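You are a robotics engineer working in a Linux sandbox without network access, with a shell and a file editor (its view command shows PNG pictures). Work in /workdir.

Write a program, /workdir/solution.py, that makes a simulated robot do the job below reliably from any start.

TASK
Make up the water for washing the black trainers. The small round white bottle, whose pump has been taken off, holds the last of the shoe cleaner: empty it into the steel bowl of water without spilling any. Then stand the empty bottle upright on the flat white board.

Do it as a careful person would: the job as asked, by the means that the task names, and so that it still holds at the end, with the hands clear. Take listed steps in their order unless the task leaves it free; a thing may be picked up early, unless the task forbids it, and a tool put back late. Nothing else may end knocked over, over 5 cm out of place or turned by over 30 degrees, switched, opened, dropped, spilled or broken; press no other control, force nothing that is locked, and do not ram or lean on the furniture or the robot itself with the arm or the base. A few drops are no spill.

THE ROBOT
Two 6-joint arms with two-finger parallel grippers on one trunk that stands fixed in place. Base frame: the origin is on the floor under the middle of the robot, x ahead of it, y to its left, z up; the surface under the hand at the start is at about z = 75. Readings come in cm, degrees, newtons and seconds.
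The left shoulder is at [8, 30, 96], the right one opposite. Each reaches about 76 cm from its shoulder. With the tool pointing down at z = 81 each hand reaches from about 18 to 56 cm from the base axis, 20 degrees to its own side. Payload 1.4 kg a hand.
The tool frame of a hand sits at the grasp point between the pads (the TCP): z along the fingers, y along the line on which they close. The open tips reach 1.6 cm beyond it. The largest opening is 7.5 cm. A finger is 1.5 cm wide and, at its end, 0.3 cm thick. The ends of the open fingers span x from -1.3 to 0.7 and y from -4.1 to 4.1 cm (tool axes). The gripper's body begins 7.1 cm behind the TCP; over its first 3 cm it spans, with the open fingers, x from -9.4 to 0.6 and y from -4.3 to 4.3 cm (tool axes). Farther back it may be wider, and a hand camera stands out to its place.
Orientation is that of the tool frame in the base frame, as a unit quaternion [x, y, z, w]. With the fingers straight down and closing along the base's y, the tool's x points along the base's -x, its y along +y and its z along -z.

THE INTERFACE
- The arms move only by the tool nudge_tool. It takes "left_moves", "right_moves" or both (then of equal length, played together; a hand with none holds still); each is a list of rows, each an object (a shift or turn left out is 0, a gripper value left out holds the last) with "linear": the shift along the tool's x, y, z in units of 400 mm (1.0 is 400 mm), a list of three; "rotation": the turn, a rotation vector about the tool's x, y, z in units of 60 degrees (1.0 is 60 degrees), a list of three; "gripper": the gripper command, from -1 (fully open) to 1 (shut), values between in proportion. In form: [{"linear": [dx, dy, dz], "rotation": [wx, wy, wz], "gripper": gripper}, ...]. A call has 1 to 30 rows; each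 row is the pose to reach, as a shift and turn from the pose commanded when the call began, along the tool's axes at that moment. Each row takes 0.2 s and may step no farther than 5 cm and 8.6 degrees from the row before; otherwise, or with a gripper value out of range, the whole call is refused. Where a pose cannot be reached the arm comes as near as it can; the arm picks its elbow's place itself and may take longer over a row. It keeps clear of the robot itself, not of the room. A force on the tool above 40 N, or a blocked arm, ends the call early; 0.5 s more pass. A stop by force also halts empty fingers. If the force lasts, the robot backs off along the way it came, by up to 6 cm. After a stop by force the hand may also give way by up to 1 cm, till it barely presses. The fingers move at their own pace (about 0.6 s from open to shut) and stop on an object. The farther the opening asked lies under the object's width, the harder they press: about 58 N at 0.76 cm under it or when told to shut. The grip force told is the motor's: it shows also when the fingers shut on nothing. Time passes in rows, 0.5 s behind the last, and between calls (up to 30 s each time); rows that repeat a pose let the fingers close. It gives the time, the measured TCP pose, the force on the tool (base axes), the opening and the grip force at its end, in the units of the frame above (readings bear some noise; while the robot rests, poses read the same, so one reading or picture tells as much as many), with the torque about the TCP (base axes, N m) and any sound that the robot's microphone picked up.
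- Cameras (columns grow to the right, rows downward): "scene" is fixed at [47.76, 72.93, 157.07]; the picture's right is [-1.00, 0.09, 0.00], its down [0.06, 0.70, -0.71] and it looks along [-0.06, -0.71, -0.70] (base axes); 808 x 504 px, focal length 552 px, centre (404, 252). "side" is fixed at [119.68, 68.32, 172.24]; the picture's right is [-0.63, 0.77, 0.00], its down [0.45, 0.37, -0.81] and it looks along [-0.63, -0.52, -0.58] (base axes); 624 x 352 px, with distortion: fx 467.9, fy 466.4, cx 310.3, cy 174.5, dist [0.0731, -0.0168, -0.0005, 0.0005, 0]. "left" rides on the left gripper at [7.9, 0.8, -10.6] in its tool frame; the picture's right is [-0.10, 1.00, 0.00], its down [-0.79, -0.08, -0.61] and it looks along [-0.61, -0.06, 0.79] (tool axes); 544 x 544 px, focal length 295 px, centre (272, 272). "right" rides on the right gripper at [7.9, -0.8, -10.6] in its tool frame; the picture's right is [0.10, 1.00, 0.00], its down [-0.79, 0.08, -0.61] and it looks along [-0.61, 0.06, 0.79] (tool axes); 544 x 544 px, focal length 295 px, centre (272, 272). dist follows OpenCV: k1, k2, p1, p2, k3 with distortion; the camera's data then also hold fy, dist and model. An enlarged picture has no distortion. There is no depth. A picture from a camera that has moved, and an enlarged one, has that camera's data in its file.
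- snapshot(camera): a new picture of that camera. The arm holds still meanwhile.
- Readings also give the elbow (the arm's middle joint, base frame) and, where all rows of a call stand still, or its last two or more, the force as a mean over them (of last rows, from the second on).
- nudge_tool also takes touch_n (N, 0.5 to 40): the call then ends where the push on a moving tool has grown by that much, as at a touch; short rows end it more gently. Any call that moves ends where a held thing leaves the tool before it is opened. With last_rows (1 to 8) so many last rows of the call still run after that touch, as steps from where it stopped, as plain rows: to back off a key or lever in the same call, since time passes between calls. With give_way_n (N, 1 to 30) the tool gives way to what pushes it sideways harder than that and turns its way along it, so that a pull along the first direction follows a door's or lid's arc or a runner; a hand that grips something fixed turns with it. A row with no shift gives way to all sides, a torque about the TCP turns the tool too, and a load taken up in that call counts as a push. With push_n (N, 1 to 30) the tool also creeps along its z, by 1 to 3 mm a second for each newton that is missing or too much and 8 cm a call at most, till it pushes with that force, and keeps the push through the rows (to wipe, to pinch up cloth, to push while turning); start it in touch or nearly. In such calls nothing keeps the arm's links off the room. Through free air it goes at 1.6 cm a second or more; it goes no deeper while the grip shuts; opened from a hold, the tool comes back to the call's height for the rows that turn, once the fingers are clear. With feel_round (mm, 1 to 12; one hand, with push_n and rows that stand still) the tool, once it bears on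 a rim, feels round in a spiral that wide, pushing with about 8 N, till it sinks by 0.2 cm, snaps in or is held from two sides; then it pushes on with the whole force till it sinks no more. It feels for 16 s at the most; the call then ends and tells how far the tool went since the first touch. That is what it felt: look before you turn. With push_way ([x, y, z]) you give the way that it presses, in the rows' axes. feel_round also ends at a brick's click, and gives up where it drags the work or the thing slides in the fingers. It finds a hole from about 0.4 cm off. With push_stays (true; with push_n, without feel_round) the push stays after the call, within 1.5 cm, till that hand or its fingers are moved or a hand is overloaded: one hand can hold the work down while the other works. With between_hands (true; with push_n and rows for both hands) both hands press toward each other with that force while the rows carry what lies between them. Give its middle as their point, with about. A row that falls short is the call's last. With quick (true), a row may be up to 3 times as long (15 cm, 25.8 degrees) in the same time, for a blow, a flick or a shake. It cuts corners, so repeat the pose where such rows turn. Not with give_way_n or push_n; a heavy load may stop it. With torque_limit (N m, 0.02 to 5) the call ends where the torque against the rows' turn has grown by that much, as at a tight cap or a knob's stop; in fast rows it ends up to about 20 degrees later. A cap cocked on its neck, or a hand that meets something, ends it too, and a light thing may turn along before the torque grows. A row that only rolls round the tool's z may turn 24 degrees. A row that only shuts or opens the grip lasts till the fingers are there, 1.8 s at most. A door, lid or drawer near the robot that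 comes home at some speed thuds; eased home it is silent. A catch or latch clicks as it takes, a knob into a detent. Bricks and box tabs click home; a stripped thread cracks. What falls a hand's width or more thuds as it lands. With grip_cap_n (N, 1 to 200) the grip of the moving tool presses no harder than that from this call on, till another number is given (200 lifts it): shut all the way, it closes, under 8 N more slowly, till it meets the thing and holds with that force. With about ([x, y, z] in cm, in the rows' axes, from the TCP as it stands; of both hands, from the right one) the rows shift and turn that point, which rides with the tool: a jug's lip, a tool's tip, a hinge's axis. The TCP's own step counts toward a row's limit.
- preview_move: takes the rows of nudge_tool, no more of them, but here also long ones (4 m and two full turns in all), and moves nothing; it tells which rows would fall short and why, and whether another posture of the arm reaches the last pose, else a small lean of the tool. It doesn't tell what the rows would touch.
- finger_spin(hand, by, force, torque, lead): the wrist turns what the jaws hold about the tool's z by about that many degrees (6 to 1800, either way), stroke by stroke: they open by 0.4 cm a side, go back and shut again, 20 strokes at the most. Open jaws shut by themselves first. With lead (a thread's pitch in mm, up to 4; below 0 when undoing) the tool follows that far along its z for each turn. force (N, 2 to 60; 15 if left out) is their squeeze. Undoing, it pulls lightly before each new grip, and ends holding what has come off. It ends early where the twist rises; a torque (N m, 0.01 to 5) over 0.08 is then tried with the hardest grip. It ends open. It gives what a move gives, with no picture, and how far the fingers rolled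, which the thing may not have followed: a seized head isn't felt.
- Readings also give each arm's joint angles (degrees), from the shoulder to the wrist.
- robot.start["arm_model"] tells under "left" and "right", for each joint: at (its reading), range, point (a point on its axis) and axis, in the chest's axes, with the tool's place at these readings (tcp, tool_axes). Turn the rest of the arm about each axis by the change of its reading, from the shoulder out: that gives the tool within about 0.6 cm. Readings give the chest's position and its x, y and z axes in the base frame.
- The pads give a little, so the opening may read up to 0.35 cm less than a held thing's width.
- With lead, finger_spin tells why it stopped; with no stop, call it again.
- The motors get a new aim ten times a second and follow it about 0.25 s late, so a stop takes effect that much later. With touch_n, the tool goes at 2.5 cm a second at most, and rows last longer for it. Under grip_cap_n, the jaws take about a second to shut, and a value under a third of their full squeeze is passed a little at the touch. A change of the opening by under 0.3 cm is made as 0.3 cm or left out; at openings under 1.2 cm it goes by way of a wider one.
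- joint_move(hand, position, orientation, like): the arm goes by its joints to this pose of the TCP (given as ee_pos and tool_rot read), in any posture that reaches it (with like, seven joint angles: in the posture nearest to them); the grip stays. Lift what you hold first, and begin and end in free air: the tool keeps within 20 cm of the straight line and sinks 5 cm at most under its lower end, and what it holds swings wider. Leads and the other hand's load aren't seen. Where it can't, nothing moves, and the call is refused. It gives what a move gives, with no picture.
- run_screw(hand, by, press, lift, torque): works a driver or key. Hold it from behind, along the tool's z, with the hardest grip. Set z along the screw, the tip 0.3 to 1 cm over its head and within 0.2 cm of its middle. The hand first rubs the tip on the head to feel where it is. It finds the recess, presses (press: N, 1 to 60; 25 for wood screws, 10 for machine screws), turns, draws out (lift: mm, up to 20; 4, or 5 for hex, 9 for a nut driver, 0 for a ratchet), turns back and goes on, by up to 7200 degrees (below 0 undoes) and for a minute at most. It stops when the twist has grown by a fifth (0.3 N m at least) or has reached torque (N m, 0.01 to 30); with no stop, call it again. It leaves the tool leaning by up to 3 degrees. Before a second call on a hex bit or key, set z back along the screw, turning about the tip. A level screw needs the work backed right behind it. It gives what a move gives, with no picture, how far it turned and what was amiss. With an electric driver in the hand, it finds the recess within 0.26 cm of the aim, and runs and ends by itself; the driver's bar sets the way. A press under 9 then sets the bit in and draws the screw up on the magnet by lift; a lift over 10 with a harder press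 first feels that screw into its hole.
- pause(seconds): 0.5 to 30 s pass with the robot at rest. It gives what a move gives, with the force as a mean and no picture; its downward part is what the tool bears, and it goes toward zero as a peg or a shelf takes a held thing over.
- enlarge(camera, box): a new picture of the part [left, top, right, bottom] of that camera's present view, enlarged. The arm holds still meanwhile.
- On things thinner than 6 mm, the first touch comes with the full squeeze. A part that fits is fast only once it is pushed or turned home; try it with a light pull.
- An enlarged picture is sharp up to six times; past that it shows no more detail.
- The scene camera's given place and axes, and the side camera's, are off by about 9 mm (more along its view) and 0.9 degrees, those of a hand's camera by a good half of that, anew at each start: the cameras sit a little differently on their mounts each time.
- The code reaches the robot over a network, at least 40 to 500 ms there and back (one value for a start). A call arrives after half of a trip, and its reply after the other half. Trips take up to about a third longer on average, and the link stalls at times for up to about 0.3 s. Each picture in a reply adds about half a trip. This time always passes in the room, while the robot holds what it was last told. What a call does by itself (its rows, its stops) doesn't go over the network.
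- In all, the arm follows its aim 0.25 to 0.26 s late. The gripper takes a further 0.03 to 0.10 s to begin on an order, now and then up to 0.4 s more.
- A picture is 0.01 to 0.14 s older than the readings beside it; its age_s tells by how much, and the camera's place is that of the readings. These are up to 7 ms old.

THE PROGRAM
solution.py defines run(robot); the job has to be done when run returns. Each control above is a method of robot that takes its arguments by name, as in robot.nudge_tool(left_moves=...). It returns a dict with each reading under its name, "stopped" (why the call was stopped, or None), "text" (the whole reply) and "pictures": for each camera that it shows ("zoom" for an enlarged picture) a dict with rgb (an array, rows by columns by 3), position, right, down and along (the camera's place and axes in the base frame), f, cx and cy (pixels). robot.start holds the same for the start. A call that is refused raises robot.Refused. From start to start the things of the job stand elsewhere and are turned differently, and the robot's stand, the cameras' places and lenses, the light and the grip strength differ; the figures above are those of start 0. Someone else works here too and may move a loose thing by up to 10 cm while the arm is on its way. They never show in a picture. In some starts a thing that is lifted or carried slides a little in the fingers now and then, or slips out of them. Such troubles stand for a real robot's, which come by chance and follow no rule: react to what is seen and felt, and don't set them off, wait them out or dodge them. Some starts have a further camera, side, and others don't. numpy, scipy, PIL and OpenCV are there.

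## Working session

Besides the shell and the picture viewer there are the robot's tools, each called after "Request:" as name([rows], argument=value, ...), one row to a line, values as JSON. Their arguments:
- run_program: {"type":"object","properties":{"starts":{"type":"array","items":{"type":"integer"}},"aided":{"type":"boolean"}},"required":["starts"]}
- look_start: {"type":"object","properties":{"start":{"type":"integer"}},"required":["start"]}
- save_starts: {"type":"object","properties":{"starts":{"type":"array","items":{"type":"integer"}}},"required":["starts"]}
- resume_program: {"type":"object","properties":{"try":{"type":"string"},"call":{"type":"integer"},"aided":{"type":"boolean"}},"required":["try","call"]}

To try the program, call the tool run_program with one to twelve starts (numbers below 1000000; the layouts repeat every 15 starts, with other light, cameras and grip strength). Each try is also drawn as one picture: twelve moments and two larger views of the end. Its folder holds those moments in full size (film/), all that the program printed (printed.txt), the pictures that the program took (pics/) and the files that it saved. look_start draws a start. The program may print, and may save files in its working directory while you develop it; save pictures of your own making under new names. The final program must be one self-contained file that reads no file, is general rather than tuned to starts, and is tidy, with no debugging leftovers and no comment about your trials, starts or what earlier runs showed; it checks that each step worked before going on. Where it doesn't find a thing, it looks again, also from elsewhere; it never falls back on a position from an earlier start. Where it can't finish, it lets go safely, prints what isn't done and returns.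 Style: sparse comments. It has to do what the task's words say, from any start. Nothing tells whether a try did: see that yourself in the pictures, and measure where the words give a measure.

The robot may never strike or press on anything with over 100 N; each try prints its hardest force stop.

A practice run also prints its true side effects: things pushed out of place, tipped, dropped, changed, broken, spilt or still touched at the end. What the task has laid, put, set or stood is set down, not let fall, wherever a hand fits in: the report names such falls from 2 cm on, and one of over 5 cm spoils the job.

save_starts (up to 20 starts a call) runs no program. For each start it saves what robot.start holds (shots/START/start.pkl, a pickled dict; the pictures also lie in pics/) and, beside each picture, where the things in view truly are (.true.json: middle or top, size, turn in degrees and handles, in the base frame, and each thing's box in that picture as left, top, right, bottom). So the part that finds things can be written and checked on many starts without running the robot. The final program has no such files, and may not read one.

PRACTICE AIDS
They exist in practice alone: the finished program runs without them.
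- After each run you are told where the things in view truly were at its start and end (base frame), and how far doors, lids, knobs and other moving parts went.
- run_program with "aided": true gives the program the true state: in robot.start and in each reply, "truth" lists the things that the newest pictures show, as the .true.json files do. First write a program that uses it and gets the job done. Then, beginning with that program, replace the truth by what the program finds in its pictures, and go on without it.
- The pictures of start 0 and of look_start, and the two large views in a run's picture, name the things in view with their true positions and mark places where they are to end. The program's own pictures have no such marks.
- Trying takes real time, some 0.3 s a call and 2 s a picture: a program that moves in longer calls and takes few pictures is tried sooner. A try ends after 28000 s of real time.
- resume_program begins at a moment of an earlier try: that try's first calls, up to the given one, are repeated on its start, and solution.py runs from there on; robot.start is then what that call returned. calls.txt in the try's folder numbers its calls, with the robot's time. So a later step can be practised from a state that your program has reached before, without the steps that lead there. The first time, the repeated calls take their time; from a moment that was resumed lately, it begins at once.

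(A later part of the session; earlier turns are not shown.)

View /workdir/runs/007_start19/film.png

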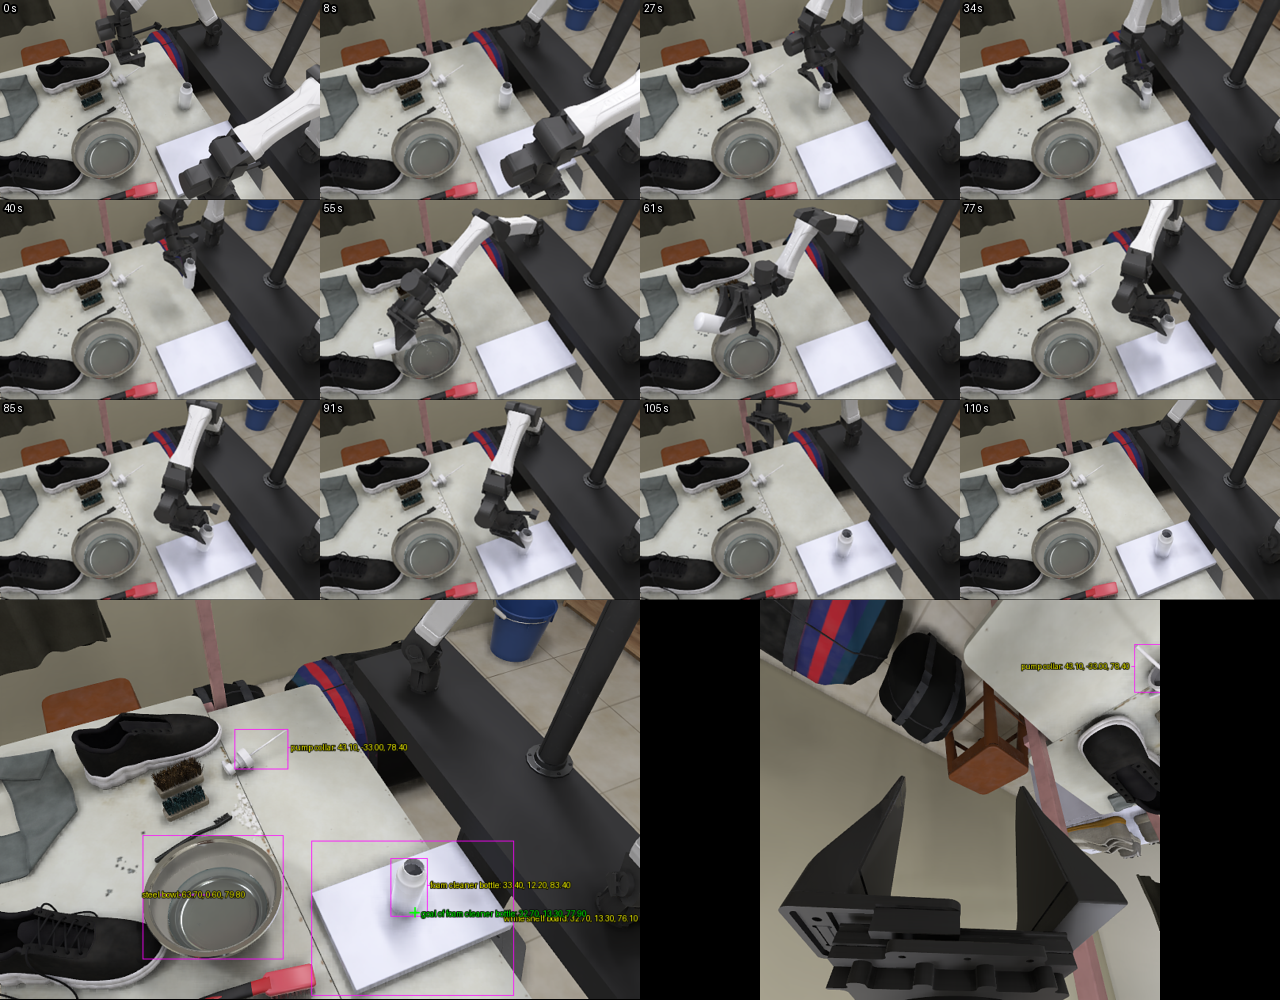

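```bash
cd /workdir && cat mk.sh && cat src/a_head.py src/b_kin.py
```

```text
cd /workdir && cat src/a_head.py src/b_kin.py src/c_vision.py src/d_arm.py src/e_job.py "$@" > solution.py && python -c "import solution"
"""Empty the cleaner bottle into the steel bowl, then stand it on the white board.

Lengths are in cm and angles in degrees, in the base frame unless a name says otherwise.
"""
import itertools
from collections import namedtuple

import cv2
import numpy as np
from scipy import ndimage
from scipy.optimize import least_squares
from scipy.spatial.transform import Rotation, Slerp

UP = np.array([0.0, 0.0, 1.0])
TABLE = 75.0
BOTTLE_H, BODY_H, BODY_R, NECK_R, BORE_R = 12.35, 9.7, 2.45, 1.62, 1.48
BOWL_H, BOWL_R, BOWL_INNER_R = 9.6, 11.2, 10.2
BOARD_HALF, BOARD_H = np.array([15.0, 9.5]), 2.2
WORK_AREA = (20.0, -45.0), (85.0, 45.0)

GRIP_H, GRIP_PITCH, GRIP_N = 7.8, 54.0, 12.0
POUR_TILTS = np.arange(55.0, 144.0, 8.0)


class Setback(Exception):
    """A step did not work out; the job goes on from a fresh look."""


def unit(v):
    return v / np.linalg.norm(v, axis=-1, keepdims=True)


def heading(angle):
    a = np.radians(angle)
    return np.stack([np.cos(a), np.sin(a), 0 * a], -1)


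def angle_between(a, b):
    return np.degrees(np.arccos(np.clip((unit(a) * unit(b)).sum(-1), -1, 1)))


def turn_between(a, b):
    """The smallest rotation that takes direction a to direction b."""
    return Rotation.align_vectors([b], [a])[0].as_matrix()


def at_height(xy, z):
    xy = np.asarray(xy, float)[..., :2]
    return np.concatenate([xy, np.full(xy.shape[:-1] + (1,), z)], -1)


# ---------------------------------------------------------------- kinematics
# Joints: swing, shoulder, elbow, wrist pitch, wrist yaw, roll; all zero with the arm straight up.

ARM_BASE = {"left": np.array([6.0, 30.0, 96.0]), "right": np.array([6.0, -30.0, 96.0])}
SHOULDER, UPPER, FORE, WRIST, HAND, CRANK = 2.0, 26.4, 25.22, 7.4, 16.55, 4.4
Q_MIN = np.array([-148.0, -88.0, 6.0, -74.0, -80.0, -118.0])
Q_MAX = np.array([148.0, 118.0, 161.0, 101.5, 80.0, 118.0])
STAND_MIDDLE, STAND_HALF = np.array([6.0, 0.0, 80.0]), np.array([12.5, 42.0, 7.5])

# Balls (x, y, z, radius) that fill the hand and its camera, in the tool frame.
_HALF_HAND = np.array([[-0.3, 3.9, 0.9, 1.0], [-1, 4.7, -2.5, 1.6], [0, 5.2, -4.5, 1.2], [-4, 5, -3.8, 1.5],
                       [-8, 5.3, -5, 1.3], [-1, 3, -7.6, 2.0], [-7.5, 3, -7.6, 2.2]])
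HAND_BALLS = np.vstack([_HALF_HAND, _HALF_HAND * [1, -1, 1, 1],
                        [[-4.4, 0, -5.6, 2.0], [-4.4, 0, -11.5, 3.3], [-4.4, 0, -16.5, 3.5],
                         [8.5, 0, -11.3, 2.3], [4, 0, -11.7, 1.2]]])
BALL_RADII = np.r_[HAND_BALLS[:, 3], 4.0, 4.5, 3.6, 3.8, 4.2, 6.0, 4.5, 4.2, 5.0]


def forward(side, q):
    """TCP, tool axes and the centres of the balls that fill the arm."""
    q = np.asarray(q, float)
    out = heading(q[..., 0])
    pitch = np.cumsum(q[..., 1:4], -1)
    a = np.radians(pitch)[..., None]
    links = np.sin(a) * out[..., None, :] + np.cos(a) * UP
    shoulder = ARM_BASE[side] + SHOULDER * out
    elbow = shoulder + UPPER * links[..., 0, :]
    knuckle = elbow + FORE * links[..., 1, :]
    wrist = knuckle + WRIST * links[..., 2, :]
    shape = q.shape[:-1] + (3, 3)
    mount = Rotation.from_euler("ZY", np.stack([q[..., 0], pitch[..., 2]], -1).reshape(-1, 2), degrees=True)
    axes = (mount * Rotation.from_euler("XZ", q[..., 4:].reshape(-1, 2), degrees=True)).as_matrix().reshape(shape)
    tcp = wrist + HAND * axes[..., 2] + CRANK * axes[..., 0]
    arm = [wrist - 6 * mount.as_matrix().reshape(shape)[..., 0]]
    arm += [knuckle + t * (elbow - knuckle) for t in (0, 0.25, 0.5, 0.75)]
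    arm += [elbow + t * (shoulder - elbow) for t in (0, 0.33, 0.66, 1)]
    hand = tcp[..., None, :] + HAND_BALLS[:, :3] @ np.swapaxes(axes, -1, -2)
    return tcp, axes, np.concatenate([hand, np.stack(arm, -2)], -2)


def inverse(side, tcp, axes):
    """Joints for a pose; one that is out of reach comes out with a straight elbow."""
    w = tcp - HAND * axes[..., 2] - CRANK * axes[..., 0] - ARM_BASE[side]
    swing = np.degrees(np.arctan2(w[..., 1], w[..., 0]))
    out, across = (np.einsum("...i,...ij->...j", heading(swing + a), axes) for a in (0, 90))
    pitch = np.arctan2(out[..., 2], axes[..., 2, 2]) % (2 * np.pi)
    r = np.hypot(w[..., 0], w[..., 1]) - SHOULDER - WRIST * np.sin(pitch)
    h = w[..., 2] - WRIST * np.cos(pitch)
    elbow = np.arccos(np.clip((r * r + h * h - UPPER ** 2 - FORE ** 2) / (2 * UPPER * FORE), -1, 1))
    shoulder = np.arctan2(r, h) - np.arctan2(FORE * np.sin(elbow), UPPER + FORE * np.cos(elbow))
    yaw = np.arcsin(np.clip(-across[..., 2], -1, 1))
    roll = np.arctan2(across[..., 0], across[..., 1])
    return np.degrees(np.stack([np.radians(swing), shoulder, elbow, pitch - shoulder - elbow, yaw, roll], -1))


def joint_room(q):
    return np.minimum(q - Q_MIN, Q_MAX - q)


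def box_distance(d):
    return np.linalg.norm(np.maximum(d, 0), axis=-1) + np.minimum(d.max(-1), 0)


def clearance(points, radii, bowl):
    """Room between each ball and the table, the robot's stand and the bowl."""
    room = np.minimum(points[..., 2] - TABLE, box_distance(np.abs(points - STAND_MIDDLE) - STAND_HALF) - 0.5)
    if bowl is not None:
        outside = np.linalg.norm(points[..., :2] - bowl[:2], axis=-1) - BOWL_R
        room = np.minimum(room, box_distance(np.stack([outside, points[..., 2] - TABLE - BOWL_H], -1)))
    return room - radii


def bottle_axis(pitch):
    """In the tool frame, the axis of a bottle that stands upright when the fingers slant down by this pitch."""
    a = np.radians(pitch)
    return np.stack([np.cos(a), 0 * a, -np.sin(a)], -1)


def bottle_balls(tcp, axes, held):
    """Centres of the balls that fill a bottle held as (mouth, axis) in the tool frame."""
    mouth, axis = held
    return tcp[..., None, :] + (mouth - np.outer([1.5, 4.5, 7.5, 10], axis)) @ np.swapaxes(axes, -1, -2)


def upright_poses(side, held, feet, rise, bowl):
    """All ways to hold the bottle upright on each spot and to lift it from there, with the room that they leave."""
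    mouth, axis = held
    across = np.array([0.0, 1.0, 0.0])
    spins = Rotation.from_euler("z", np.arange(0.0, 360, 4)[:, None], degrees=True).as_matrix()
    axes = np.broadcast_to(spins @ np.array([np.cross(across, axis), across, axis]), (len(feet), len(spins), 3, 3))
    tcp = feet[:, None] - axes @ (mouth - BOTTLE_H * axis)
    room = np.inf
    for height in (0, rise):
        q = inverse(side, tcp + height * UP, axes)
        gap = clearance(forward(side, q)[2], BALL_RADII, bowl).min(-1)
        room = np.minimum(room, np.minimum(gap, joint_room(q).min(-1) / 4))
    return tcp, axes, q, room


def plan_pour(side, roll_sign, held, bowl):
    """Postures that tip the held bottle with its mouth low over the bowl's middle."""
    mouth, axis = held
    radii = np.r_[BALL_RADII, np.full(4, BODY_R + 0.8)]

    def state(q):
        tcp, axes, balls = forward(side, q)
        balls = np.concatenate([balls, bottle_balls(tcp, axes, held)], -2)
        lip, along = tcp + axes @ mouth, axes @ axis
        miss = (lip + 1.5 * along)[..., :2] - bowl[:2]
        return angle_between(along, UP), miss, lip[..., 2], clearance(balls, radii, bowl)

    def cost(q, before, wanted):
        tilt, miss, height, room = state(q)
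        return np.concatenate([
            (tilt[..., None] - wanted) * 0.6, miss, (height[..., None] - TABLE - BOWL_H) * 0.12,
            np.maximum(2.8 - room, 0) * 4, np.maximum(7 - joint_room(q), 0),
            q[..., 4:5] * 0.08, np.maximum(20 - roll_sign * q[..., 5:], 0) * 0.2, (q - before) * 0.03], -1)

    def slope(q, *args):
        c = cost(q + np.vstack([np.zeros(6), 0.01 * np.eye(6)]), *args)
        return (c[1:] - c[0]).T / 0.01

    out = bowl[:2] - ARM_BASE[side][:2]
    q, path = np.array([np.degrees(np.arctan2(out[1], out[0])), 62, 30, 30, 0, 105 * roll_sign]), []
    for wanted in POUR_TILTS:
        q = least_squares(cost, q, slope, args=(q, wanted), max_nfev=80).x
        path.append(q)
    path = np.array(path)
    tilt, miss, _, room = state(path)
    return path, tilt[-1] > 130 and room.min() > 1.5 and np.linalg.norm(miss[3:], axis=-1).max() < 5
```

```bash
cd /workdir && cat src/c_vision.py
```

```text
# ---------------------------------------------------------------- vision

class View:
    """A picture with its camera model. Balls (centres, radii) mark what hides the room."""

    def __init__(self, picture, balls=None):
        self.skew = 0.016
        self.eye = np.array(picture["position"], float)
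        self.axes = np.array([picture[k] for k in ("right", "down", "along")], float)
        self.focal = np.array([picture["f"], picture.get("fy") or picture["f"]], float)
        self.centre = np.array([picture["cx"], picture["cy"]], float) - 0.5
        self.dist = picture.get("dist")
        self.rgb = cv2.GaussianBlur(np.asarray(picture["rgb"], np.float32), (0, 0), 0.6)
        self.size = np.array(self.rgb.shape[1::-1])
        self.free = np.ones(self.size[::-1] // 4, np.float32)
        if balls is not None:
            v, u = np.indices(self.free.shape) * 4 + 1.5
            self.free[self.hides(*balls, self.ray(np.stack([u, v], -1)))] = 0

    def hides(self, centres, radii, rays):
        offsets = centres - self.eye
        reach = (offsets ** 2).sum(1) - radii ** 2
        return (rays @ offsets[reach > 0].T > np.sqrt(reach[reach > 0])).any(-1)

    def project(self, points):
        p = (points - self.eye) @ self.axes.T
        xy = np.clip(p[..., :2] / np.maximum(p[..., 2:], 1e-3), -1.6, 1.6)
        if self.dist is not None:
            r2 = (xy ** 2).sum(-1, keepdims=True)
            xy = xy * (1 + r2 * (self.dist[0] + r2 * (self.dist[1] + r2 * self.dist[4])))
        return xy * self.focal + self.centre

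    def ray(self, pixels):
        return unit(at_height((pixels - self.centre) / self.focal, 1.0) @ self.axes)

    def doubt(self, point):
        """How far off a place found in this view may be."""
        sight = point - self.eye
        return np.hypot(1.0, self.skew * (sight @ sight) / max(abs(sight[2]), 10))

    def sample(self, points):
        """Log colour at each point, and whether the point is in sight."""
        uv = self.project(points).astype(np.float32)
        flat = uv.reshape(-1, uv.shape[-2], 2)
        colour = cv2.remap(self.rgb, flat, None, cv2.INTER_LINEAR, borderMode=cv2.BORDER_REPLICATE)
        seen = cv2.remap(self.free, (flat - 1.5) / 4, None, cv2.INTER_NEAREST)
        return np.log(colour + 12).reshape(uv.shape[:-1] + (3,)), seen.reshape(uv.shape[:-1])

    def plan(self, z, area, step, border):
        """The view redrawn from above for things at height z: points, log colour and what is in sight."""
        (x0, y0), (x1, y1) = np.subtract(area[0], border), np.add(area[1], border)
        points = at_height(np.stack(np.meshgrid(np.arange(x0, x1, step), np.arange(y0, y1, step)), -1), z)
        return (points,) + self.sample(points)


def around(point, reach):
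    return point[:2] - reach, point[:2] + reach


def blur(image, sigma):
    return cv2.GaussianBlur(image, (0, 0), sigma)


def slopes(image, sigma):
    """The gradient, scaled so that a step of one gives about one."""
    smooth = blur(image, sigma)
    return [cv2.Sobel(smooth, cv2.CV_32F, *d, scale=sigma * 0.32) for d in ((1, 0), (0, 1))]


def mean_over(image, offsets):
    """For every pixel, the mean of the image at the given (x, y) offsets from it."""
    offsets = np.rint(offsets).astype(int)
    n = np.abs(offsets).max()
    kernel = np.zeros((2 * n + 1, 2 * n + 1), np.float32)
    np.add.at(kernel, (offsets[:, 1] + n, offsets[:, 0] + n), 1 / len(offsets))
    return cv2.filter2D(image, -1, kernel, borderType=cv2.BORDER_CONSTANT)


def shifted(image, offset):
    move = np.array([[1, 0, -offset[0]], [0, 1, -offset[1]]], np.float32)
    return cv2.warpAffine(image, move, image.shape[::-1], borderMode=cv2.BORDER_REPLICATE)


def peaks(score, count, apart):
    tops = np.argwhere(score == cv2.dilate(score, np.ones((apart, apart), np.uint8)))
    return [tuple(t) for t in tops[np.argsort(-score[tuple(tops.T)])[:count]]]


def widen(edge):
    return blur(cv2.dilate(edge, cv2.getStructuringElement(cv2.MORPH_CROSS, (3, 3))), 1.0)


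# Each finder gives its best matches in a view; a score above zero speaks for the match.
Match = namedtuple("Match", "score point yaw", defaults=[0.0])


def find_bowl(view, area):
    """The two circles of the rim."""
    step = 0.25
    points, colour, seen = view.plan(TABLE + BOWL_H, area, step, border=BOWL_R)
    gx, gy = slopes(colour.mean(-1), 1.0)
    size = np.hypot(gx, gy) + 1e-6
    score = 0
    for angle in np.arange(0, 180, 15.0):
        normal = heading(angle)
        edge = np.minimum(size / 0.1, 1) * ((gx * normal[0] + gy * normal[1]) / size) ** 8
        arcs = heading(angle + np.add.outer([0, 180], np.arange(-7.0, 8))).reshape(-1, 3)[:, :2]
        score += mean_over((widen(edge) - 0.58) * seen, np.vstack([arcs * BOWL_R, arcs * BOWL_INNER_R]) / step) / 12
    return [Match(2.5 * score[k], points[k]) for k in peaks(score, 3, 41)]


def find_board(view, area):
    """A rectangle of the board's size, plain inside and brighter in blue than what lies round it."""
    step, yaws = 0.4, np.arange(0, 180, 3.0)
    points, colour, seen = view.plan(TABLE + BOARD_H, area, step, border=18)
    if not seen.any():
        return []
    blue = np.ascontiguousarray(colour[..., 2])
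    gx, gy = slopes(blue, 0.8)
    dull = np.clip((min(np.percentile(blue[seen > 0], 70), 5.54) + 0.04 - blue) / 0.15, 0, 0.7)
    flaw = np.maximum(np.clip(np.hypot(gx, gy) / 0.05 - 0.5, 0, 1), dull) * seen
    inside = np.stack(np.meshgrid(*(np.arange(1.4 - h, h - 1.3, step) for h in BOARD_HALF)), -1).reshape(-1, 2)
    scores = []
    for yaw in yaws:
        score = -mean_over(flaw, inside @ heading(np.array([yaw, yaw + 90]))[:, :2] / step)
        for k in range(4):
            normal, along = heading(np.array([yaw + 90 * k, yaw + 90 * k + 90]))[:, :2]
            fall, stray = -(gx * normal[0] + gy * normal[1]), np.abs(gx * along[0] + gy * along[1])
            edge = widen(np.clip((fall - 1.5 * stray) / 0.04, 0, 1))
            half = BOARD_HALF[1 - k % 2]
            line = BOARD_HALF[k % 2] * normal + np.outer(np.arange(0.6 - half, half - 0.5, step), along)
            score += mean_over((edge - 0.45) * seen, line / step) / 4
        scores.append(score)
    score, best = np.max(scores, 0), np.argmax(scores, 0)
    return [Match(2 * score[k] - 0.15, points[k], yaws[best[k]]) for k in peaks(score, 3, 41)]


def white_level(view):
    _, colour, seen = view.plan(TABLE, WORK_AREA, 1.0, border=0)
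    return np.percentile(colour[..., 2][seen > 0], 70) if seen.any() else 5.3


def whiteness(colour, level):
    tint = np.abs(colour[..., 0] - colour[..., 2])
    return np.clip(1.8 - (level - colour[..., 2]) / 0.4, 0, 1) * np.clip(2.5 - tint / 0.1, 0, 1)


def body_likeness(view, mouths, axes):
    """For bottles in these poses: how clear the two flanks are, and how plain and white it is between them."""
    mouths, axes = (a[:, None] for a in np.broadcast_arrays(mouths, axes))
    across = unit(np.cross(axes, mouths - view.eye) + 1e-6)
    heights = np.r_[np.linspace(1, BODY_H - 0.5, 9), BOTTLE_H - 1.2, BOTTLE_H - 0.4][:, None]
    radii = np.where(heights < BODY_H, BODY_R, NECK_R)
    spine = mouths + (heights - BOTTLE_H) * axes
    level, outline, plain = white_level(view), [], []
    for way in (across, -across):
        colour, seen = zip(*(view.sample(spine + (radii + r) * way) for r in (-1.9, -1.2, -0.5, 0.0, 0.5)))
        change = np.abs(np.diff(colour, axis=0)).max(-1)
        outline.append(np.clip((change[2:].max(0) - change[0]) / 0.05, 0, 1) * seen[3])
        inner = np.array(colour[:3])[:, :, :7]
        rough = np.abs(np.diff(inner, 2, axis=2)).max(-1)
        plain.append(whiteness(inner, level)[:, :, 1:-1] * np.clip(1.3 - rough / 0.1, 0, 1))
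    return np.mean(outline, (0, 2)), np.mean(plain, (0, 1, 3))


def find_bottle(view, area, floor=TABLE):
    """A standing bottle: a round, dark mouth in a bright rim and, if seen from the side, the body under it."""
    step = 0.12
    points, colour, seen = view.plan(floor + BOTTLE_H, area, step, border=2)
    gx, gy = slopes(colour.mean(-1), 1.0)
    size = np.hypot(gx, gy) + 1e-6
    bright = cv2.dilate(colour[..., 2], np.ones((5, 5))) - white_level(view)
    strength = np.minimum(size / 0.06, 1) * np.clip(2.5 + bright / 0.4, 0, 1)
    score = 0
    for spoke in heading(np.arange(0, 360, 18.0))[:, :2]:
        edge = strength * np.maximum((gx * spoke[0] + gy * spoke[1]) / size, 0) ** 12
        score += shifted(edge, spoke * (BORE_R - 0.1) / step) / 20
    score = blur(score, 0.8) * seen
    tops = tuple(np.transpose(peaks(score, 10, 21)))
    outline, plain = body_likeness(view, points[tops], UP)
    from_side = np.clip(angle_between(view.eye - points[tops], UP) / 20 - 1.3, 0, 1)
    return list(map(Match, 3 * (score[tops] - 0.6) + from_side * (outline + plain - 1.5), points[tops]))


def agree(sightings):
    """The match that the views bear out best. Each view gives its matches and how far off it may be."""
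    best = Match(0.0, None)
    for matches, doubt in sightings:
        for anchor in matches:
            group = []
            for others, other_doubt in sightings:
                gate = 2.5 * np.hypot(doubt, other_doubt)
                near = [m for m in others if m.score > 0 and np.linalg.norm(m.point - anchor.point) < gate]
                if near:
                    group.append((max(near, key=lambda m: m.score), other_doubt))
            total = sum(m.score for m, _ in group)
            if total > best.score:
                point = np.average([m.point for m, _ in group], 0, [m.score / d ** 2 for m, d in group])
                best = Match(total, point, max((m for m, _ in group), key=lambda m: m.score).yaw)
    return best


def search(score, start, span, counts, rounds=3):
    """The best point of a grid round the start, refined on ever finer grids."""
    best, span, counts = np.array(start, float), np.array(span, float), np.array(counts)
    for _ in range(rounds):
        grid = best + span * np.stack(np.meshgrid(*(np.linspace(-1, 1, n) for n in counts)), -1).reshape(-1, len(best))
        values = np.concatenate([score(part) for part in np.array_split(grid, len(grid) // 4000 + 1)])
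        best, span, counts = grid[values.argmax()], span * 2.4 / (counts - 1), np.full(len(best), 7)
    return best, values.max()


# Points on the outline of an open fingertip as its own camera sees it, each with the way out of the finger.
_TIP = np.array([[0.55, 4.2, 1.0, 0, 1, 0], [0.55, 4.34, 0.2, 0, 1, 0], [0.55, 4.49, -0.57, 0, 1, 0],
                 [0.55, 4.68, -1.35, 0, 1, 0], [0.4, 3.75, 1.3, 0, -1, 0], [-0.2, 3.75, 1.3, 0, -1, 0],
                 [-0.8, 3.75, 0.9, 0, -1, 0], [0.55, 3.97, 1.55, 0.8, 0, 0.6], [0.55, 3.97, 1.55, 1.2, 0, 0.9]])
TIPS = np.vstack([_TIP, _TIP * [1, -1, 1, 1, -1, 1]])


def camera_offset(view):
    """How far a hand camera sits from its given place, in tool axes, judged by the open fingertips."""
    def contrast(offsets):
        sides = (TIPS[:, :3] + r * TIPS[:, 3:] - offsets[:, None] for r in (0.08, -0.08))
        outside, inside = (view.sample(view.tcp + points @ view.tool.T)[0].mean(-1) for points in sides)
        return np.tanh((outside - inside) / 0.8).mean(-1) - 0.02 * (offsets ** 2).sum(-1)
    return search(contrast, [0, 0, 0], [1.4, 1.2, 1.6], [19, 17, 17])


def ring(centres, axes, squash, radius):
    """Rings round the given axes in the tool frame, pressed oval between the fingers."""
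    turn = np.radians(np.arange(0, 360, 10.0))[:, None]
    squash = np.asarray(squash)[..., None, None]
    along = unit(np.cross([0, 1, 0], axes))[..., None, :]
    across = np.cross(axes[..., None, :], along)
    return centres[..., None, :] + radius * (np.cos(turn) * along / squash ** 0.6 + np.sin(turn) * across * squash)


def look_into(view, held, width):
    """Fit the held bottle's rim and the throat under it. Gives the fit's quality, the pose and the shades inside."""
    def grey(points):
        return view.sample(view.tcp + points @ view.tool.T)[0].mean(-1)

    def rim(p):
        bright, dark = (np.exp(grey(ring(mouth + p[:, :3] @ frame, axis, p[:, 3], r))) for r in (1.55, 1.38))
        return np.tanh((bright - dark) / 100).mean(-1)

    def throat(p):
        axes = bottle_axis(p[:, 0])
        wall, depth = (grey(ring(mouth - 1.6 * axes, axes, squash, r)) for r in (1.55, 1.4))
        return np.clip((wall - depth) / 0.3, -0.3, 1).mean(-1) - ((p[:, 0] - pitch) / 80) ** 2

    mouth, axis = held
    frame = np.array([np.cross([0, 1, 0], axis), [0, 1, 0], axis])
    squash = min(width / (2 * BODY_R) + 0.1, 1)
    p, quality = search(rim, [0, 0, 0, squash], [2.2, 0.5, 2.1, 0.02], [45, 11, 15, 2], rounds=4)
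    mouth, squash, pitch = mouth + p[:3] @ frame, p[3], np.degrees(np.arctan2(-axis[2], axis[0]))
    axis = bottle_axis(search(throat, [pitch], [24], [49])[0][0])
    inside = np.exp([grey(ring(mouth[None], axis, squash, r)) for r in np.arange(0.1, 1.3, 0.1)]) - 12
    edge = np.exp(np.median(grey(ring(mouth[None], axis, squash, 1.55)))) - 12
    return quality, (mouth, axis), np.percentile(inside, [5, 30]) / edge
```

```bash
cd /workdir && cat src/d_arm.py src/e_job.py src/dev_log.py
```

```text
# ---------------------------------------------------------------- motion

class Arm:
    """One arm with its camera. Every move is sent as steps from the measured pose."""

    def __init__(self, robot, side, readings):
        self.robot, self.side, self.readings = robot, side, readings
        self.held = None
        view = View(robot.start["pictures"][side])
        self.camera_place, self.camera_axes = (view.eye - self.tcp) @ self.axes, view.axes @ self.axes
        self.offset, self.offset_quality = np.zeros(3), 0.6
        self.mount(view)

    def read(self, name):
        return self.readings[f"{self.side}_{name}"]

    @property
    def tcp(self):
        return np.array(self.read("ee_pos"))

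    @property
    def axes(self):
        return Rotation.from_quat(self.read("tool_rot")).as_matrix()

    @property
    def joints(self):
        return inverse(self.side, self.tcp, self.axes)

    def balls(self):
        centres, radii = forward(self.side, self.joints)[2], BALL_RADII + 0.5
        if self.held is None:
            return centres, radii
        return np.vstack([centres, bottle_balls(self.tcp, self.axes, self.held)]), np.r_[radii, [BODY_R] * 4]

    def mount(self, view):
        """Give a view of this hand's camera the tool's pose, and the camera its true place on the hand."""
        view.tool = view.axes.T @ self.camera_axes
        view.tcp = view.eye - view.tool @ self.camera_place
        if self.read("width") > 7.3:
            offset, quality = camera_offset(view)
            if quality > self.offset_quality:
                self.offset, self.offset_quality = offset, quality
        view.eye, view.skew = view.eye + view.tool @ self.offset, 0.06
        return view

    def look(self, balls=None):
        return self.mount(View(self.robot.snapshot(camera=self.side)["pictures"][self.side], balls))

    def take_in(self, reply):
        self.readings.update(reply)
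        if self.held is not None and (self.read("width") < 2 or "left the tool" in (reply["stopped"] or "")):
            self.held = None
            raise Setback("the bottle slipped out of the fingers")
        if reply["stopped"]:
            raise Setback(f"the {self.side} arm was stopped: {reply['stopped']}")

    def send(self, rows, **options):
        self.take_in(self.robot.nudge_tool(**{f"{self.side}_moves": rows}, **options))

    def wait(self, seconds):
        self.take_in(self.robot.pause(seconds=seconds))

    def follow(self, points, axes, cm, degrees):
        """Ease along a finely sampled path at no more than cm and degrees per row."""
        turns = Rotation.from_matrix(axes)
        effort = np.maximum(np.linalg.norm(np.diff(points, axis=0), axis=1) / cm,
                            np.degrees((turns[:-1].inv() * turns[1:]).magnitude()) / degrees)
        clock = np.r_[0, np.cumsum(effort + 1e-6)]
        n = int(clock[-1] * 1.3) + 1
        for part in np.array_split(np.arange(n), -(-n // 30)):
            t = np.arange(1, len(part) + 1) / len(part)
            t = (part[0] + len(part) * (t - 0.3 * np.sin(2 * np.pi * t) / (2 * np.pi))) / n
            t = np.clip(t, 0, 1) * clock[-1]
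            aims = np.stack([np.interp(t, clock, p) for p in points.T], 1)
            spins = (Rotation.from_matrix(self.axes).inv() * Slerp(clock, turns)(t)).as_rotvec(degrees=True)
            self.send([{"linear": (shift / 40).tolist(), "rotation": (spin / 60).tolist()}
                       for shift, spin in zip((aims - self.tcp) @ self.axes, spins)])
            if np.linalg.norm(self.tcp - aims[-1]) > 3:
                raise Setback(f"the {self.side} arm fell short of its aim")

    def line(self, tcp, axes=None, cm=2.0, degrees=4.0):
        axes = self.axes if axes is None else axes
        self.follow(np.array([self.tcp, tcp]), np.array([self.axes, axes]), cm, degrees)

    def settle(self, tcp, axes, cm=1.2):
        """Go straight to a pose and take up the sag of the soft joints."""
        for _ in range(3):
            self.line(tcp, axes, cm)
            if np.linalg.norm(self.tcp - tcp) < 0.3:
                break

    def through(self, postures, cm=3.0, degrees=6.0):
        q = np.vstack([self.joints, postures])
        t = np.linspace(0, len(q) - 1, 20 * len(q))
        points, axes, _ = forward(self.side, np.stack([np.interp(t, np.arange(len(q)), j) for j in q.T], 1))
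        self.follow(points, axes, cm, degrees)

    def rise(self, height):
        """Straight up to a height, or as near to it as the joints allow."""
        aims = self.tcp + np.outer(np.arange(0, height - self.tcp[2], 0.5), UP)
        if len(aims) > 2:
            postures = inverse(self.side, aims, np.broadcast_to(self.axes, (len(aims), 3, 3)))
            self.through(np.clip(postures, Q_MIN + 2, Q_MAX - 2)[1:], cm=1.6)

    def travel(self, goal, cm=3.0):
        """Go to a posture by the joints, arching over whatever stands on the table."""
        goal, t = np.clip(goal, Q_MIN + 2, Q_MAX - 2), np.linspace(0, 1, 21)[:, None]
        if np.abs(goal - self.joints).max() < 2:
            return
        for arch in range(0, 60, 4):
            path = self.joints + t * (goal - self.joints) - 4 * t * (1 - t) * arch * np.array([0, 1, 0, 0, 0, 0])
            tcp, axes, balls = forward(self.side, path)
            low = (balls[..., 2] - BALL_RADII)[:, :-3].min(1)
            if self.held is not None:
                low = np.minimum(low, bottle_balls(tcp, axes, self.held)[..., 2].min(1) - BODY_R)
            if low.min() > min(low[0] - 0.3, low[-1] - 0.3, TABLE + 14):
                break
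        self.through(path[1:], cm)

    def touch_down(self, lowest):
        """Lower the tool in small steps till it no longer follows them; False if nothing bears it."""
        trail = [self.tcp[2]]
        while trail[-1] > lowest and len(trail) < 20:
            self.send([{"linear": (-0.5 * self.axes[2] / 40 * k).tolist()} for k in (0.5, 1)])
            trail.append(self.tcp[2])
            if len(trail) > 3 and trail[-4] - trail[-1] < 0.45:
                return True
        return False

    def squeeze(self):
        self.send([{"gripper": 1.0}], grip_cap_n=GRIP_N)
        for _ in range(6):
            before = self.read("width")
            self.send([{"gripper": 1.0}] * 3)
            if abs(self.read("width") - before) < 0.05:
                break

    def release(self):
        self.held = None
        for _ in range(4):
            if self.read("width") < 7.3:
                self.send([{"gripper": -1.0}] * 2)


# ---------------------------------------------------------------- the job

def board_margin(board, points):
    """How far inside the board's edges the points lie."""
    local = (points - board.point) @ heading(np.array([board.yaw, board.yaw + 90])).T
    return (BOARD_HALF - np.abs(local)).min(-1)


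def apart(a, b):
    return np.linalg.norm((a - b)[..., :2], axis=-1)


class Job:
    def __init__(self, robot):
        self.robot, readings = robot, dict(robot.start)
        self.arms = [Arm(robot, side, readings) for side in ("right", "left")]
        self.cameras = {name: View(p) for name, p in robot.start["pictures"].items() if name in ("scene", "side")}
        self.bowl = self.board = self.picked_at = self.full_shade = None
        self.emptied = self.standing = False
        self.mistaken = []

    # Looking

    def balls(self):
        return [np.concatenate(part) for part in zip(*(arm.balls() for arm in self.arms))]

    def fixed_views(self, area=WORK_AREA):
        corners = np.array(list(itertools.product(*np.transpose(area), (TABLE, TABLE + 15))))
        views = []
        for name, whole in self.cameras.items():
            pixels = whole.project(corners)
            low, high = np.maximum(pixels.min(0), 0), np.minimum(pixels.max(0), whole.size)
            if (high - low).min() > 20:
                reply = self.robot.enlarge(camera=name, box=np.r_[low, high].astype(int).tolist())
                views.append(View(reply["pictures"]["zoom"], self.balls()))
        return views

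    def park(self, arm):
        """Fold the arm away where it hides least of the table from the fixed cameras."""
        outward = np.sign(ARM_BASE[arm.side][1])
        postures = np.array([[outward * swing, -25, 95, 85, 0, 0] for swing in (55.0, 35, 75, 90)])
        spots = at_height(np.mgrid[25:76:5, -40:41:5].reshape(2, -1).T, TABLE + 6)
        hidden = [sum(view.hides(forward(arm.side, q)[2], BALL_RADII, unit(spots - view.eye)).sum()
                      for view in self.cameras.values()) for q in postures]
        if apart(arm.tcp, ARM_BASE[arm.side]) > 24 or arm.tcp[2] < TABLE + 20:
            arm.rise(TABLE + 22)
        arm.travel(postures[np.argmin(hidden)])

    def locate(self, finder, views, area=WORK_AREA, known=None):
        """Where the views agree that a thing is, or None. Less is asked of them where it was last seen."""
        sightings = [] if known is None else [([known._replace(score=0.15)], 2.5)]
        for view in views:
            matches = finder(view, area)
            if matches:
                sightings.append((matches, view.doubt(max(matches, key=lambda m: m.score).point)))
        best = agree(sightings)
        print(' locate', getattr(finder, '__name__', ''), best, [(round(float(max(m.score for m in ms)), 2), round(float(d), 1)) for ms, d in sightings])
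        return best if best.score > 0.27 else None

    def seek(self, finder, name, views):
        """Find a thing in the views, else with the free hands' cameras from above."""
        found = self.locate(finder, views)
        for arm in self.arms:
            if found is None and arm.held is None:
                inward = -np.sign(ARM_BASE[arm.side][1])
                for swing, shoulder in ((-10, 0), (15, 30), (45, 30), (45, 0)):
                    arm.travel(np.array([inward * swing, shoulder, 78 - shoulder, 90, 0, 0]))
                    views = views + [arm.look(self.balls())]
                    found = self.locate(finder, views)
                    if found:
                        break
                self.park(arm)
        if found is None:
            raise Setback(f"{name} was not found")
        return found

    def standing_bottles(self, view, area):
        """Matches given by the bottle's foot, on the table or on the board."""
        found = []
        for floor in (TABLE, TABLE + BOARD_H):
            for match in find_bottle(view, area, floor):
                foot = at_height(match.point, floor)
                supported = (board_margin(self.board, foot) > 0) == (floor > TABLE)
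                if supported and all(apart(foot, spot) > 4 for spot in self.mistaken):
                    found.append(Match(match.score, foot))
        return found

    def survey(self):
        for arm in self.arms:
            arm.release()
            self.park(arm)
        views = self.fixed_views()
        self.bowl = self.seek(find_bowl, "the bowl", views)
        self.board = self.seek(find_board, "the board", views)
        return self.seek(self.standing_bottles, "the bottle", views)

    # Handling

    def choose_grasp(self, arms, held, foot):
        options = []
        for arm in arms:
            tcp, axes, q, room = (a[0] for a in upright_poses(arm.side, held, foot[None], 10, self.bowl.point))
            inner_side = q[:, 5] * ARM_BASE[arm.side][1] > 0
            merit = np.minimum(room, 3) + 0.1 * room + inner_side * (room > 1.8) - 0.02 * apart(foot, ARM_BASE[arm.side])
            if self.emptied:
                merit += 3 * (self.choose_place(arm, held, self.board_spots()) is not None)
            k = np.argmax(np.where(room > 0.3, merit, room - 10))
            options.append((room[k] > -1.5, room[k] > 0.3, merit[k], arm, tcp[k], axes[k]))
        best = max(options, key=lambda option: option[:3])
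        if not best[0]:
            raise Setback("the bottle is out of reach")
        return best[3:]

    def sight_bottle(self, arm, foot):
        match = max(find_bottle(arm.look(), around(foot, 16), foot[2]), key=lambda m: m.score)
        print(' sight', match)
        return at_height(match.point, foot[2]) if match.score > 0.2 else None

    def pick_up(self, foot):
        axis = bottle_axis(GRIP_PITCH)
        held = (BOTTLE_H - GRIP_H) * axis, axis
        arm, tcp, axes = self.choose_grasp(self.arms, held, foot)
        for back in (3, 11):
            arm.travel(inverse(arm.side, tcp + 15 * UP - back * unit(at_height(axes[:, 2], 0)), axes))
            seen = self.sight_bottle(arm, foot)
            if seen is not None:
                break
        else:
            self.mistaken.append(foot)
            raise Setback("the bottle is not where it seemed to be")

        _, tcp, axes = self.choose_grasp([arm], held, seen)
        arm.travel(inverse(arm.side, tcp + 10 * UP, axes))
        for height in (6.5, 6.5, 6.5, 6.5, 0):
            if height == 6.5 and apart(arm.tcp, seen) < 0.2 and arm.tcp[2] < tcp[2] + 7:
                continue
            arm.settle(at_height(seen, tcp[2] + height), axes)
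            seen = self.sight_bottle(arm, seen)
            if seen is None or apart(seen, arm.tcp) > (4 if height else 1.1):
                raise Setback("the bottle is no longer under the hand")
        arm.squeeze()
        if not 2.8 < arm.read("width") < 5.2:
            raise Setback("the fingers missed the bottle")
        arm.held, self.picked_at, self.mistaken = held, seen, []
        arm.rise(tcp[2] + 13)
        shades = self.inspect(arm, arm.look())
        if not self.emptied and self.full_shade is None:
            self.full_shade = shades[1]

    def inspect(self, arm, view):
        """Measure how the bottle sits in the fingers now; gives the shades inside it."""
        quality, held, shades = look_into(view, arm.held, arm.read("width"))
        print(' inspect', round(float(quality), 2), held, shades)
        if quality > 0.55:
            arm.held = held
        return shades

    def pour(self, arm):
        roll = np.sign(arm.joints[5])
        for _ in range(4):
            aim = self.bowl
            path, good = plan_pour(arm.side, roll, arm.held, aim.point)
            if not good:
                raise Setback("the bowl is out of reach")
            arm.travel(path[0], cm=2)
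            area = around(aim.point, 14)
            seen = self.locate(find_bowl, self.fixed_views(around(aim.point, 25)) + [arm.look(self.balls())], area, aim)
            if seen is None:
                self.retire(arm)
                seen = self.seek(find_bowl, "the bowl", self.fixed_views())
            elif apart(seen.point, aim.point) < 2.5:
                break
            self.bowl = seen
        else:
            raise Setback("the bowl would not stay in place")
        self.bowl = seen
        path = plan_pour(arm.side, roll, arm.held, seen.point)[0]
        try:
            arm.through(path[1:], cm=1, degrees=3)
            arm.wait(4)
            self.emptied = True
        finally:
            if arm.held is not None:
                arm.through(path[np.abs(path - arm.joints).sum(1).argmin()::-1])

    def retire(self, arm):
        """Hold the bottle upright over the spot that it came from."""
        _, _, q, room = upright_poses(arm.side, arm.held, self.picked_at[None], 10, self.bowl.point)
        arm.travel(q[0, np.argmax(room[0] + 3 * (q[0, :, 5] * arm.joints[5] > 0) * (room[0] > 0.5))], cm=2)

    def board_spots(self):
        """Spots on the board for the bottle's foot, and how good they are."""
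        local = np.mgrid[-11:11.1:1.375, -5.5:5.6:1.1].reshape(2, -1).T
        feet = self.board.point + local @ heading(np.array([self.board.yaw, self.board.yaw + 90]))
        return feet, 2 * np.minimum(board_margin(self.board, feet), 8) - 0.3 * apart(feet, self.board.point)

    def choose_place(self, arm, held, spots):
        feet, worth = spots
        tcp, axes, q, room = upright_poses(arm.side, held, feet, 8, self.bowl.point)
        merit = 3 * np.minimum(room, 2.5) + worth[:, None] + 3 * (q[..., 5] * arm.joints[5] > 0)
        k = np.unravel_index(np.argmax(np.where(room > 1, merit, -99)), room.shape)
        return (feet[k[0]], tcp[k], axes[k], q[k]) if room[k] > 1 else None

    def stand_on_board(self, arm):
        for _ in range(4):
            place = self.choose_place(arm, arm.held, self.board_spots())
            if place is None:
                raise Setback("the board is out of reach")
            foot, _, _, posture = place
            arm.travel(posture)
            view = arm.look(self.balls())
            if self.inspect(arm, view)[0] > 0.62 * self.full_shade and self.pours < 2:
                self.emptied = False
                raise Setback("there is still cleaner in the bottle")
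            seen = self.locate(find_board, self.fixed_views() + [view], known=self.board)
            if seen is None:
                self.retire(arm)
                self.board = self.seek(find_board, "the board", self.fixed_views())
                continue
            planned, self.board = board_margin(self.board, foot), seen
            if board_margin(seen, foot) > min(planned - 0.7, 6):
                return self.set_down(arm, foot)
        raise Setback("the board would not stay in place")

    def set_down(self, arm, foot):
        """From upright above a spot: lower the bottle till it is borne, let go and rise."""
        mouth, axis = arm.held
        axes = turn_between(arm.axes @ axis, UP) @ arm.axes
        tcp = foot - axes @ (mouth - BOTTLE_H * axis)
        arm.line(tcp + 1.8 * UP, axes, cm=1)
        if not arm.touch_down(tcp[2] - 2):
            raise Setback("nothing bore the bottle")
        arm.release()
        arm.rise(tcp[2] + 12)

    def step(self):
        """Do what is due next; True once all is done."""
        arm = next((arm for arm in self.arms if arm.held is not None), None)
        if arm is None:
            foot = self.survey().point
            self.standing = foot[2] > TABLE + 1 and board_margin(self.board, foot) > BODY_R
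            if self.standing and self.emptied:
                return True
            self.pick_up(foot)
        elif not self.emptied:
            self.pours += 1
            self.pour(arm)
        else:
            self.stand_on_board(arm)
        return False

    pours = 0


def run(robot):
    job = Job(robot)
    for arm in job.arms:
        arm.rise(TABLE + 22)
    for _ in range(12):
        try:
            if job.step():
                print("Done: the cleaner is in the bowl and the bottle stands on the board.")
                return
        except Setback as setback:
            print(f"Setback: {setback}.")
            for arm in job.arms:
                if arm.held is None:
                    arm.release()
                arm.rise(TABLE + 22)
    print("Not done")
import pickle as _pk, builtins as _bi
_f=[]
def print(*a,**k):
    _f.append(' '.join(str(x) for x in a))
    if not _f[-1].startswith((' ','grasp','place ')): _bi.print(*a,**k)
class _Log:
    def __init__(s,r):
        s._r=r; s.start=r.start; s.Refused=r.Refused; s.rd={k:v for k,v in r.start.items() if k not in('pictures','text','arm_model')}; s.log=[]; s.tag='start'; s.n=0
        for c,p in r.start['pictures'].items(): s.log.append(dict(tag='start',cam=c,n=0,file=f'000_{c}.png',rd=dict(s.rd)))
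    def __getattr__(s,name):
        def f(**kw):
            import sys
            r=getattr(s._r,name)(**kw); s.n+=1
            s.rd.update({k:v for k,v in r.items() if k not in('pictures','text')})
            fr=sys._getframe(1); st=[]
            while fr and fr.f_code.co_name not in('run','_run'): st+=[fr.f_code.co_name]*(fr.f_code.co_name not in('step','follow','send','through')); fr=fr.f_back
            where='>'.join(st[::-1])
            b=[t for t in r.get('truth',[]) if 'bottle' in t['name']]
            bt=f" B={b[0]['centre']} tilt {b[0]['tilt']}" if b else ''
            if r.get('pictures'):
                for c,p in r['pictures'].items(): s.log.append(dict(tag=st[-1] if st else s.tag,where=where,cam=kw['camera'],zoom=c=='zoom',n=s.n,pic={k:v for k,v in p.items() if k!='rgb'},rd=dict(s.rd)))
                print(f'  #{s.n} pic {kw} {s.tag} {where}{bt}')
            elif 't' in r:
                h='left' if 'left_moves' in kw else 'right'
                ex=[l for l in r['text'].split('\n') if not l.startswith(('left','right','chest','t:'))]
                print(f"  #{s.n} t={r['t']} {h[0]} {where} n={len(kw.get(h+'_moves',[]))} p={r[h+'_ee_pos']} F={r[h+'_wrist_force']} w={r[h+'_width']} g={r[h+'_grip_force']}{bt}",ex if ex else '')
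            return r
        return f
_run=run
def run(robot):
    np.set_printoptions(suppress=True,precision=2,linewidth=200)
    r=_Log(robot)
    try: _run(r)
    finally: _pk.dump(r.log,open('log.pkl','wb')); open('trace.txt','w').write('\n'.join(_f)+'\n')
```

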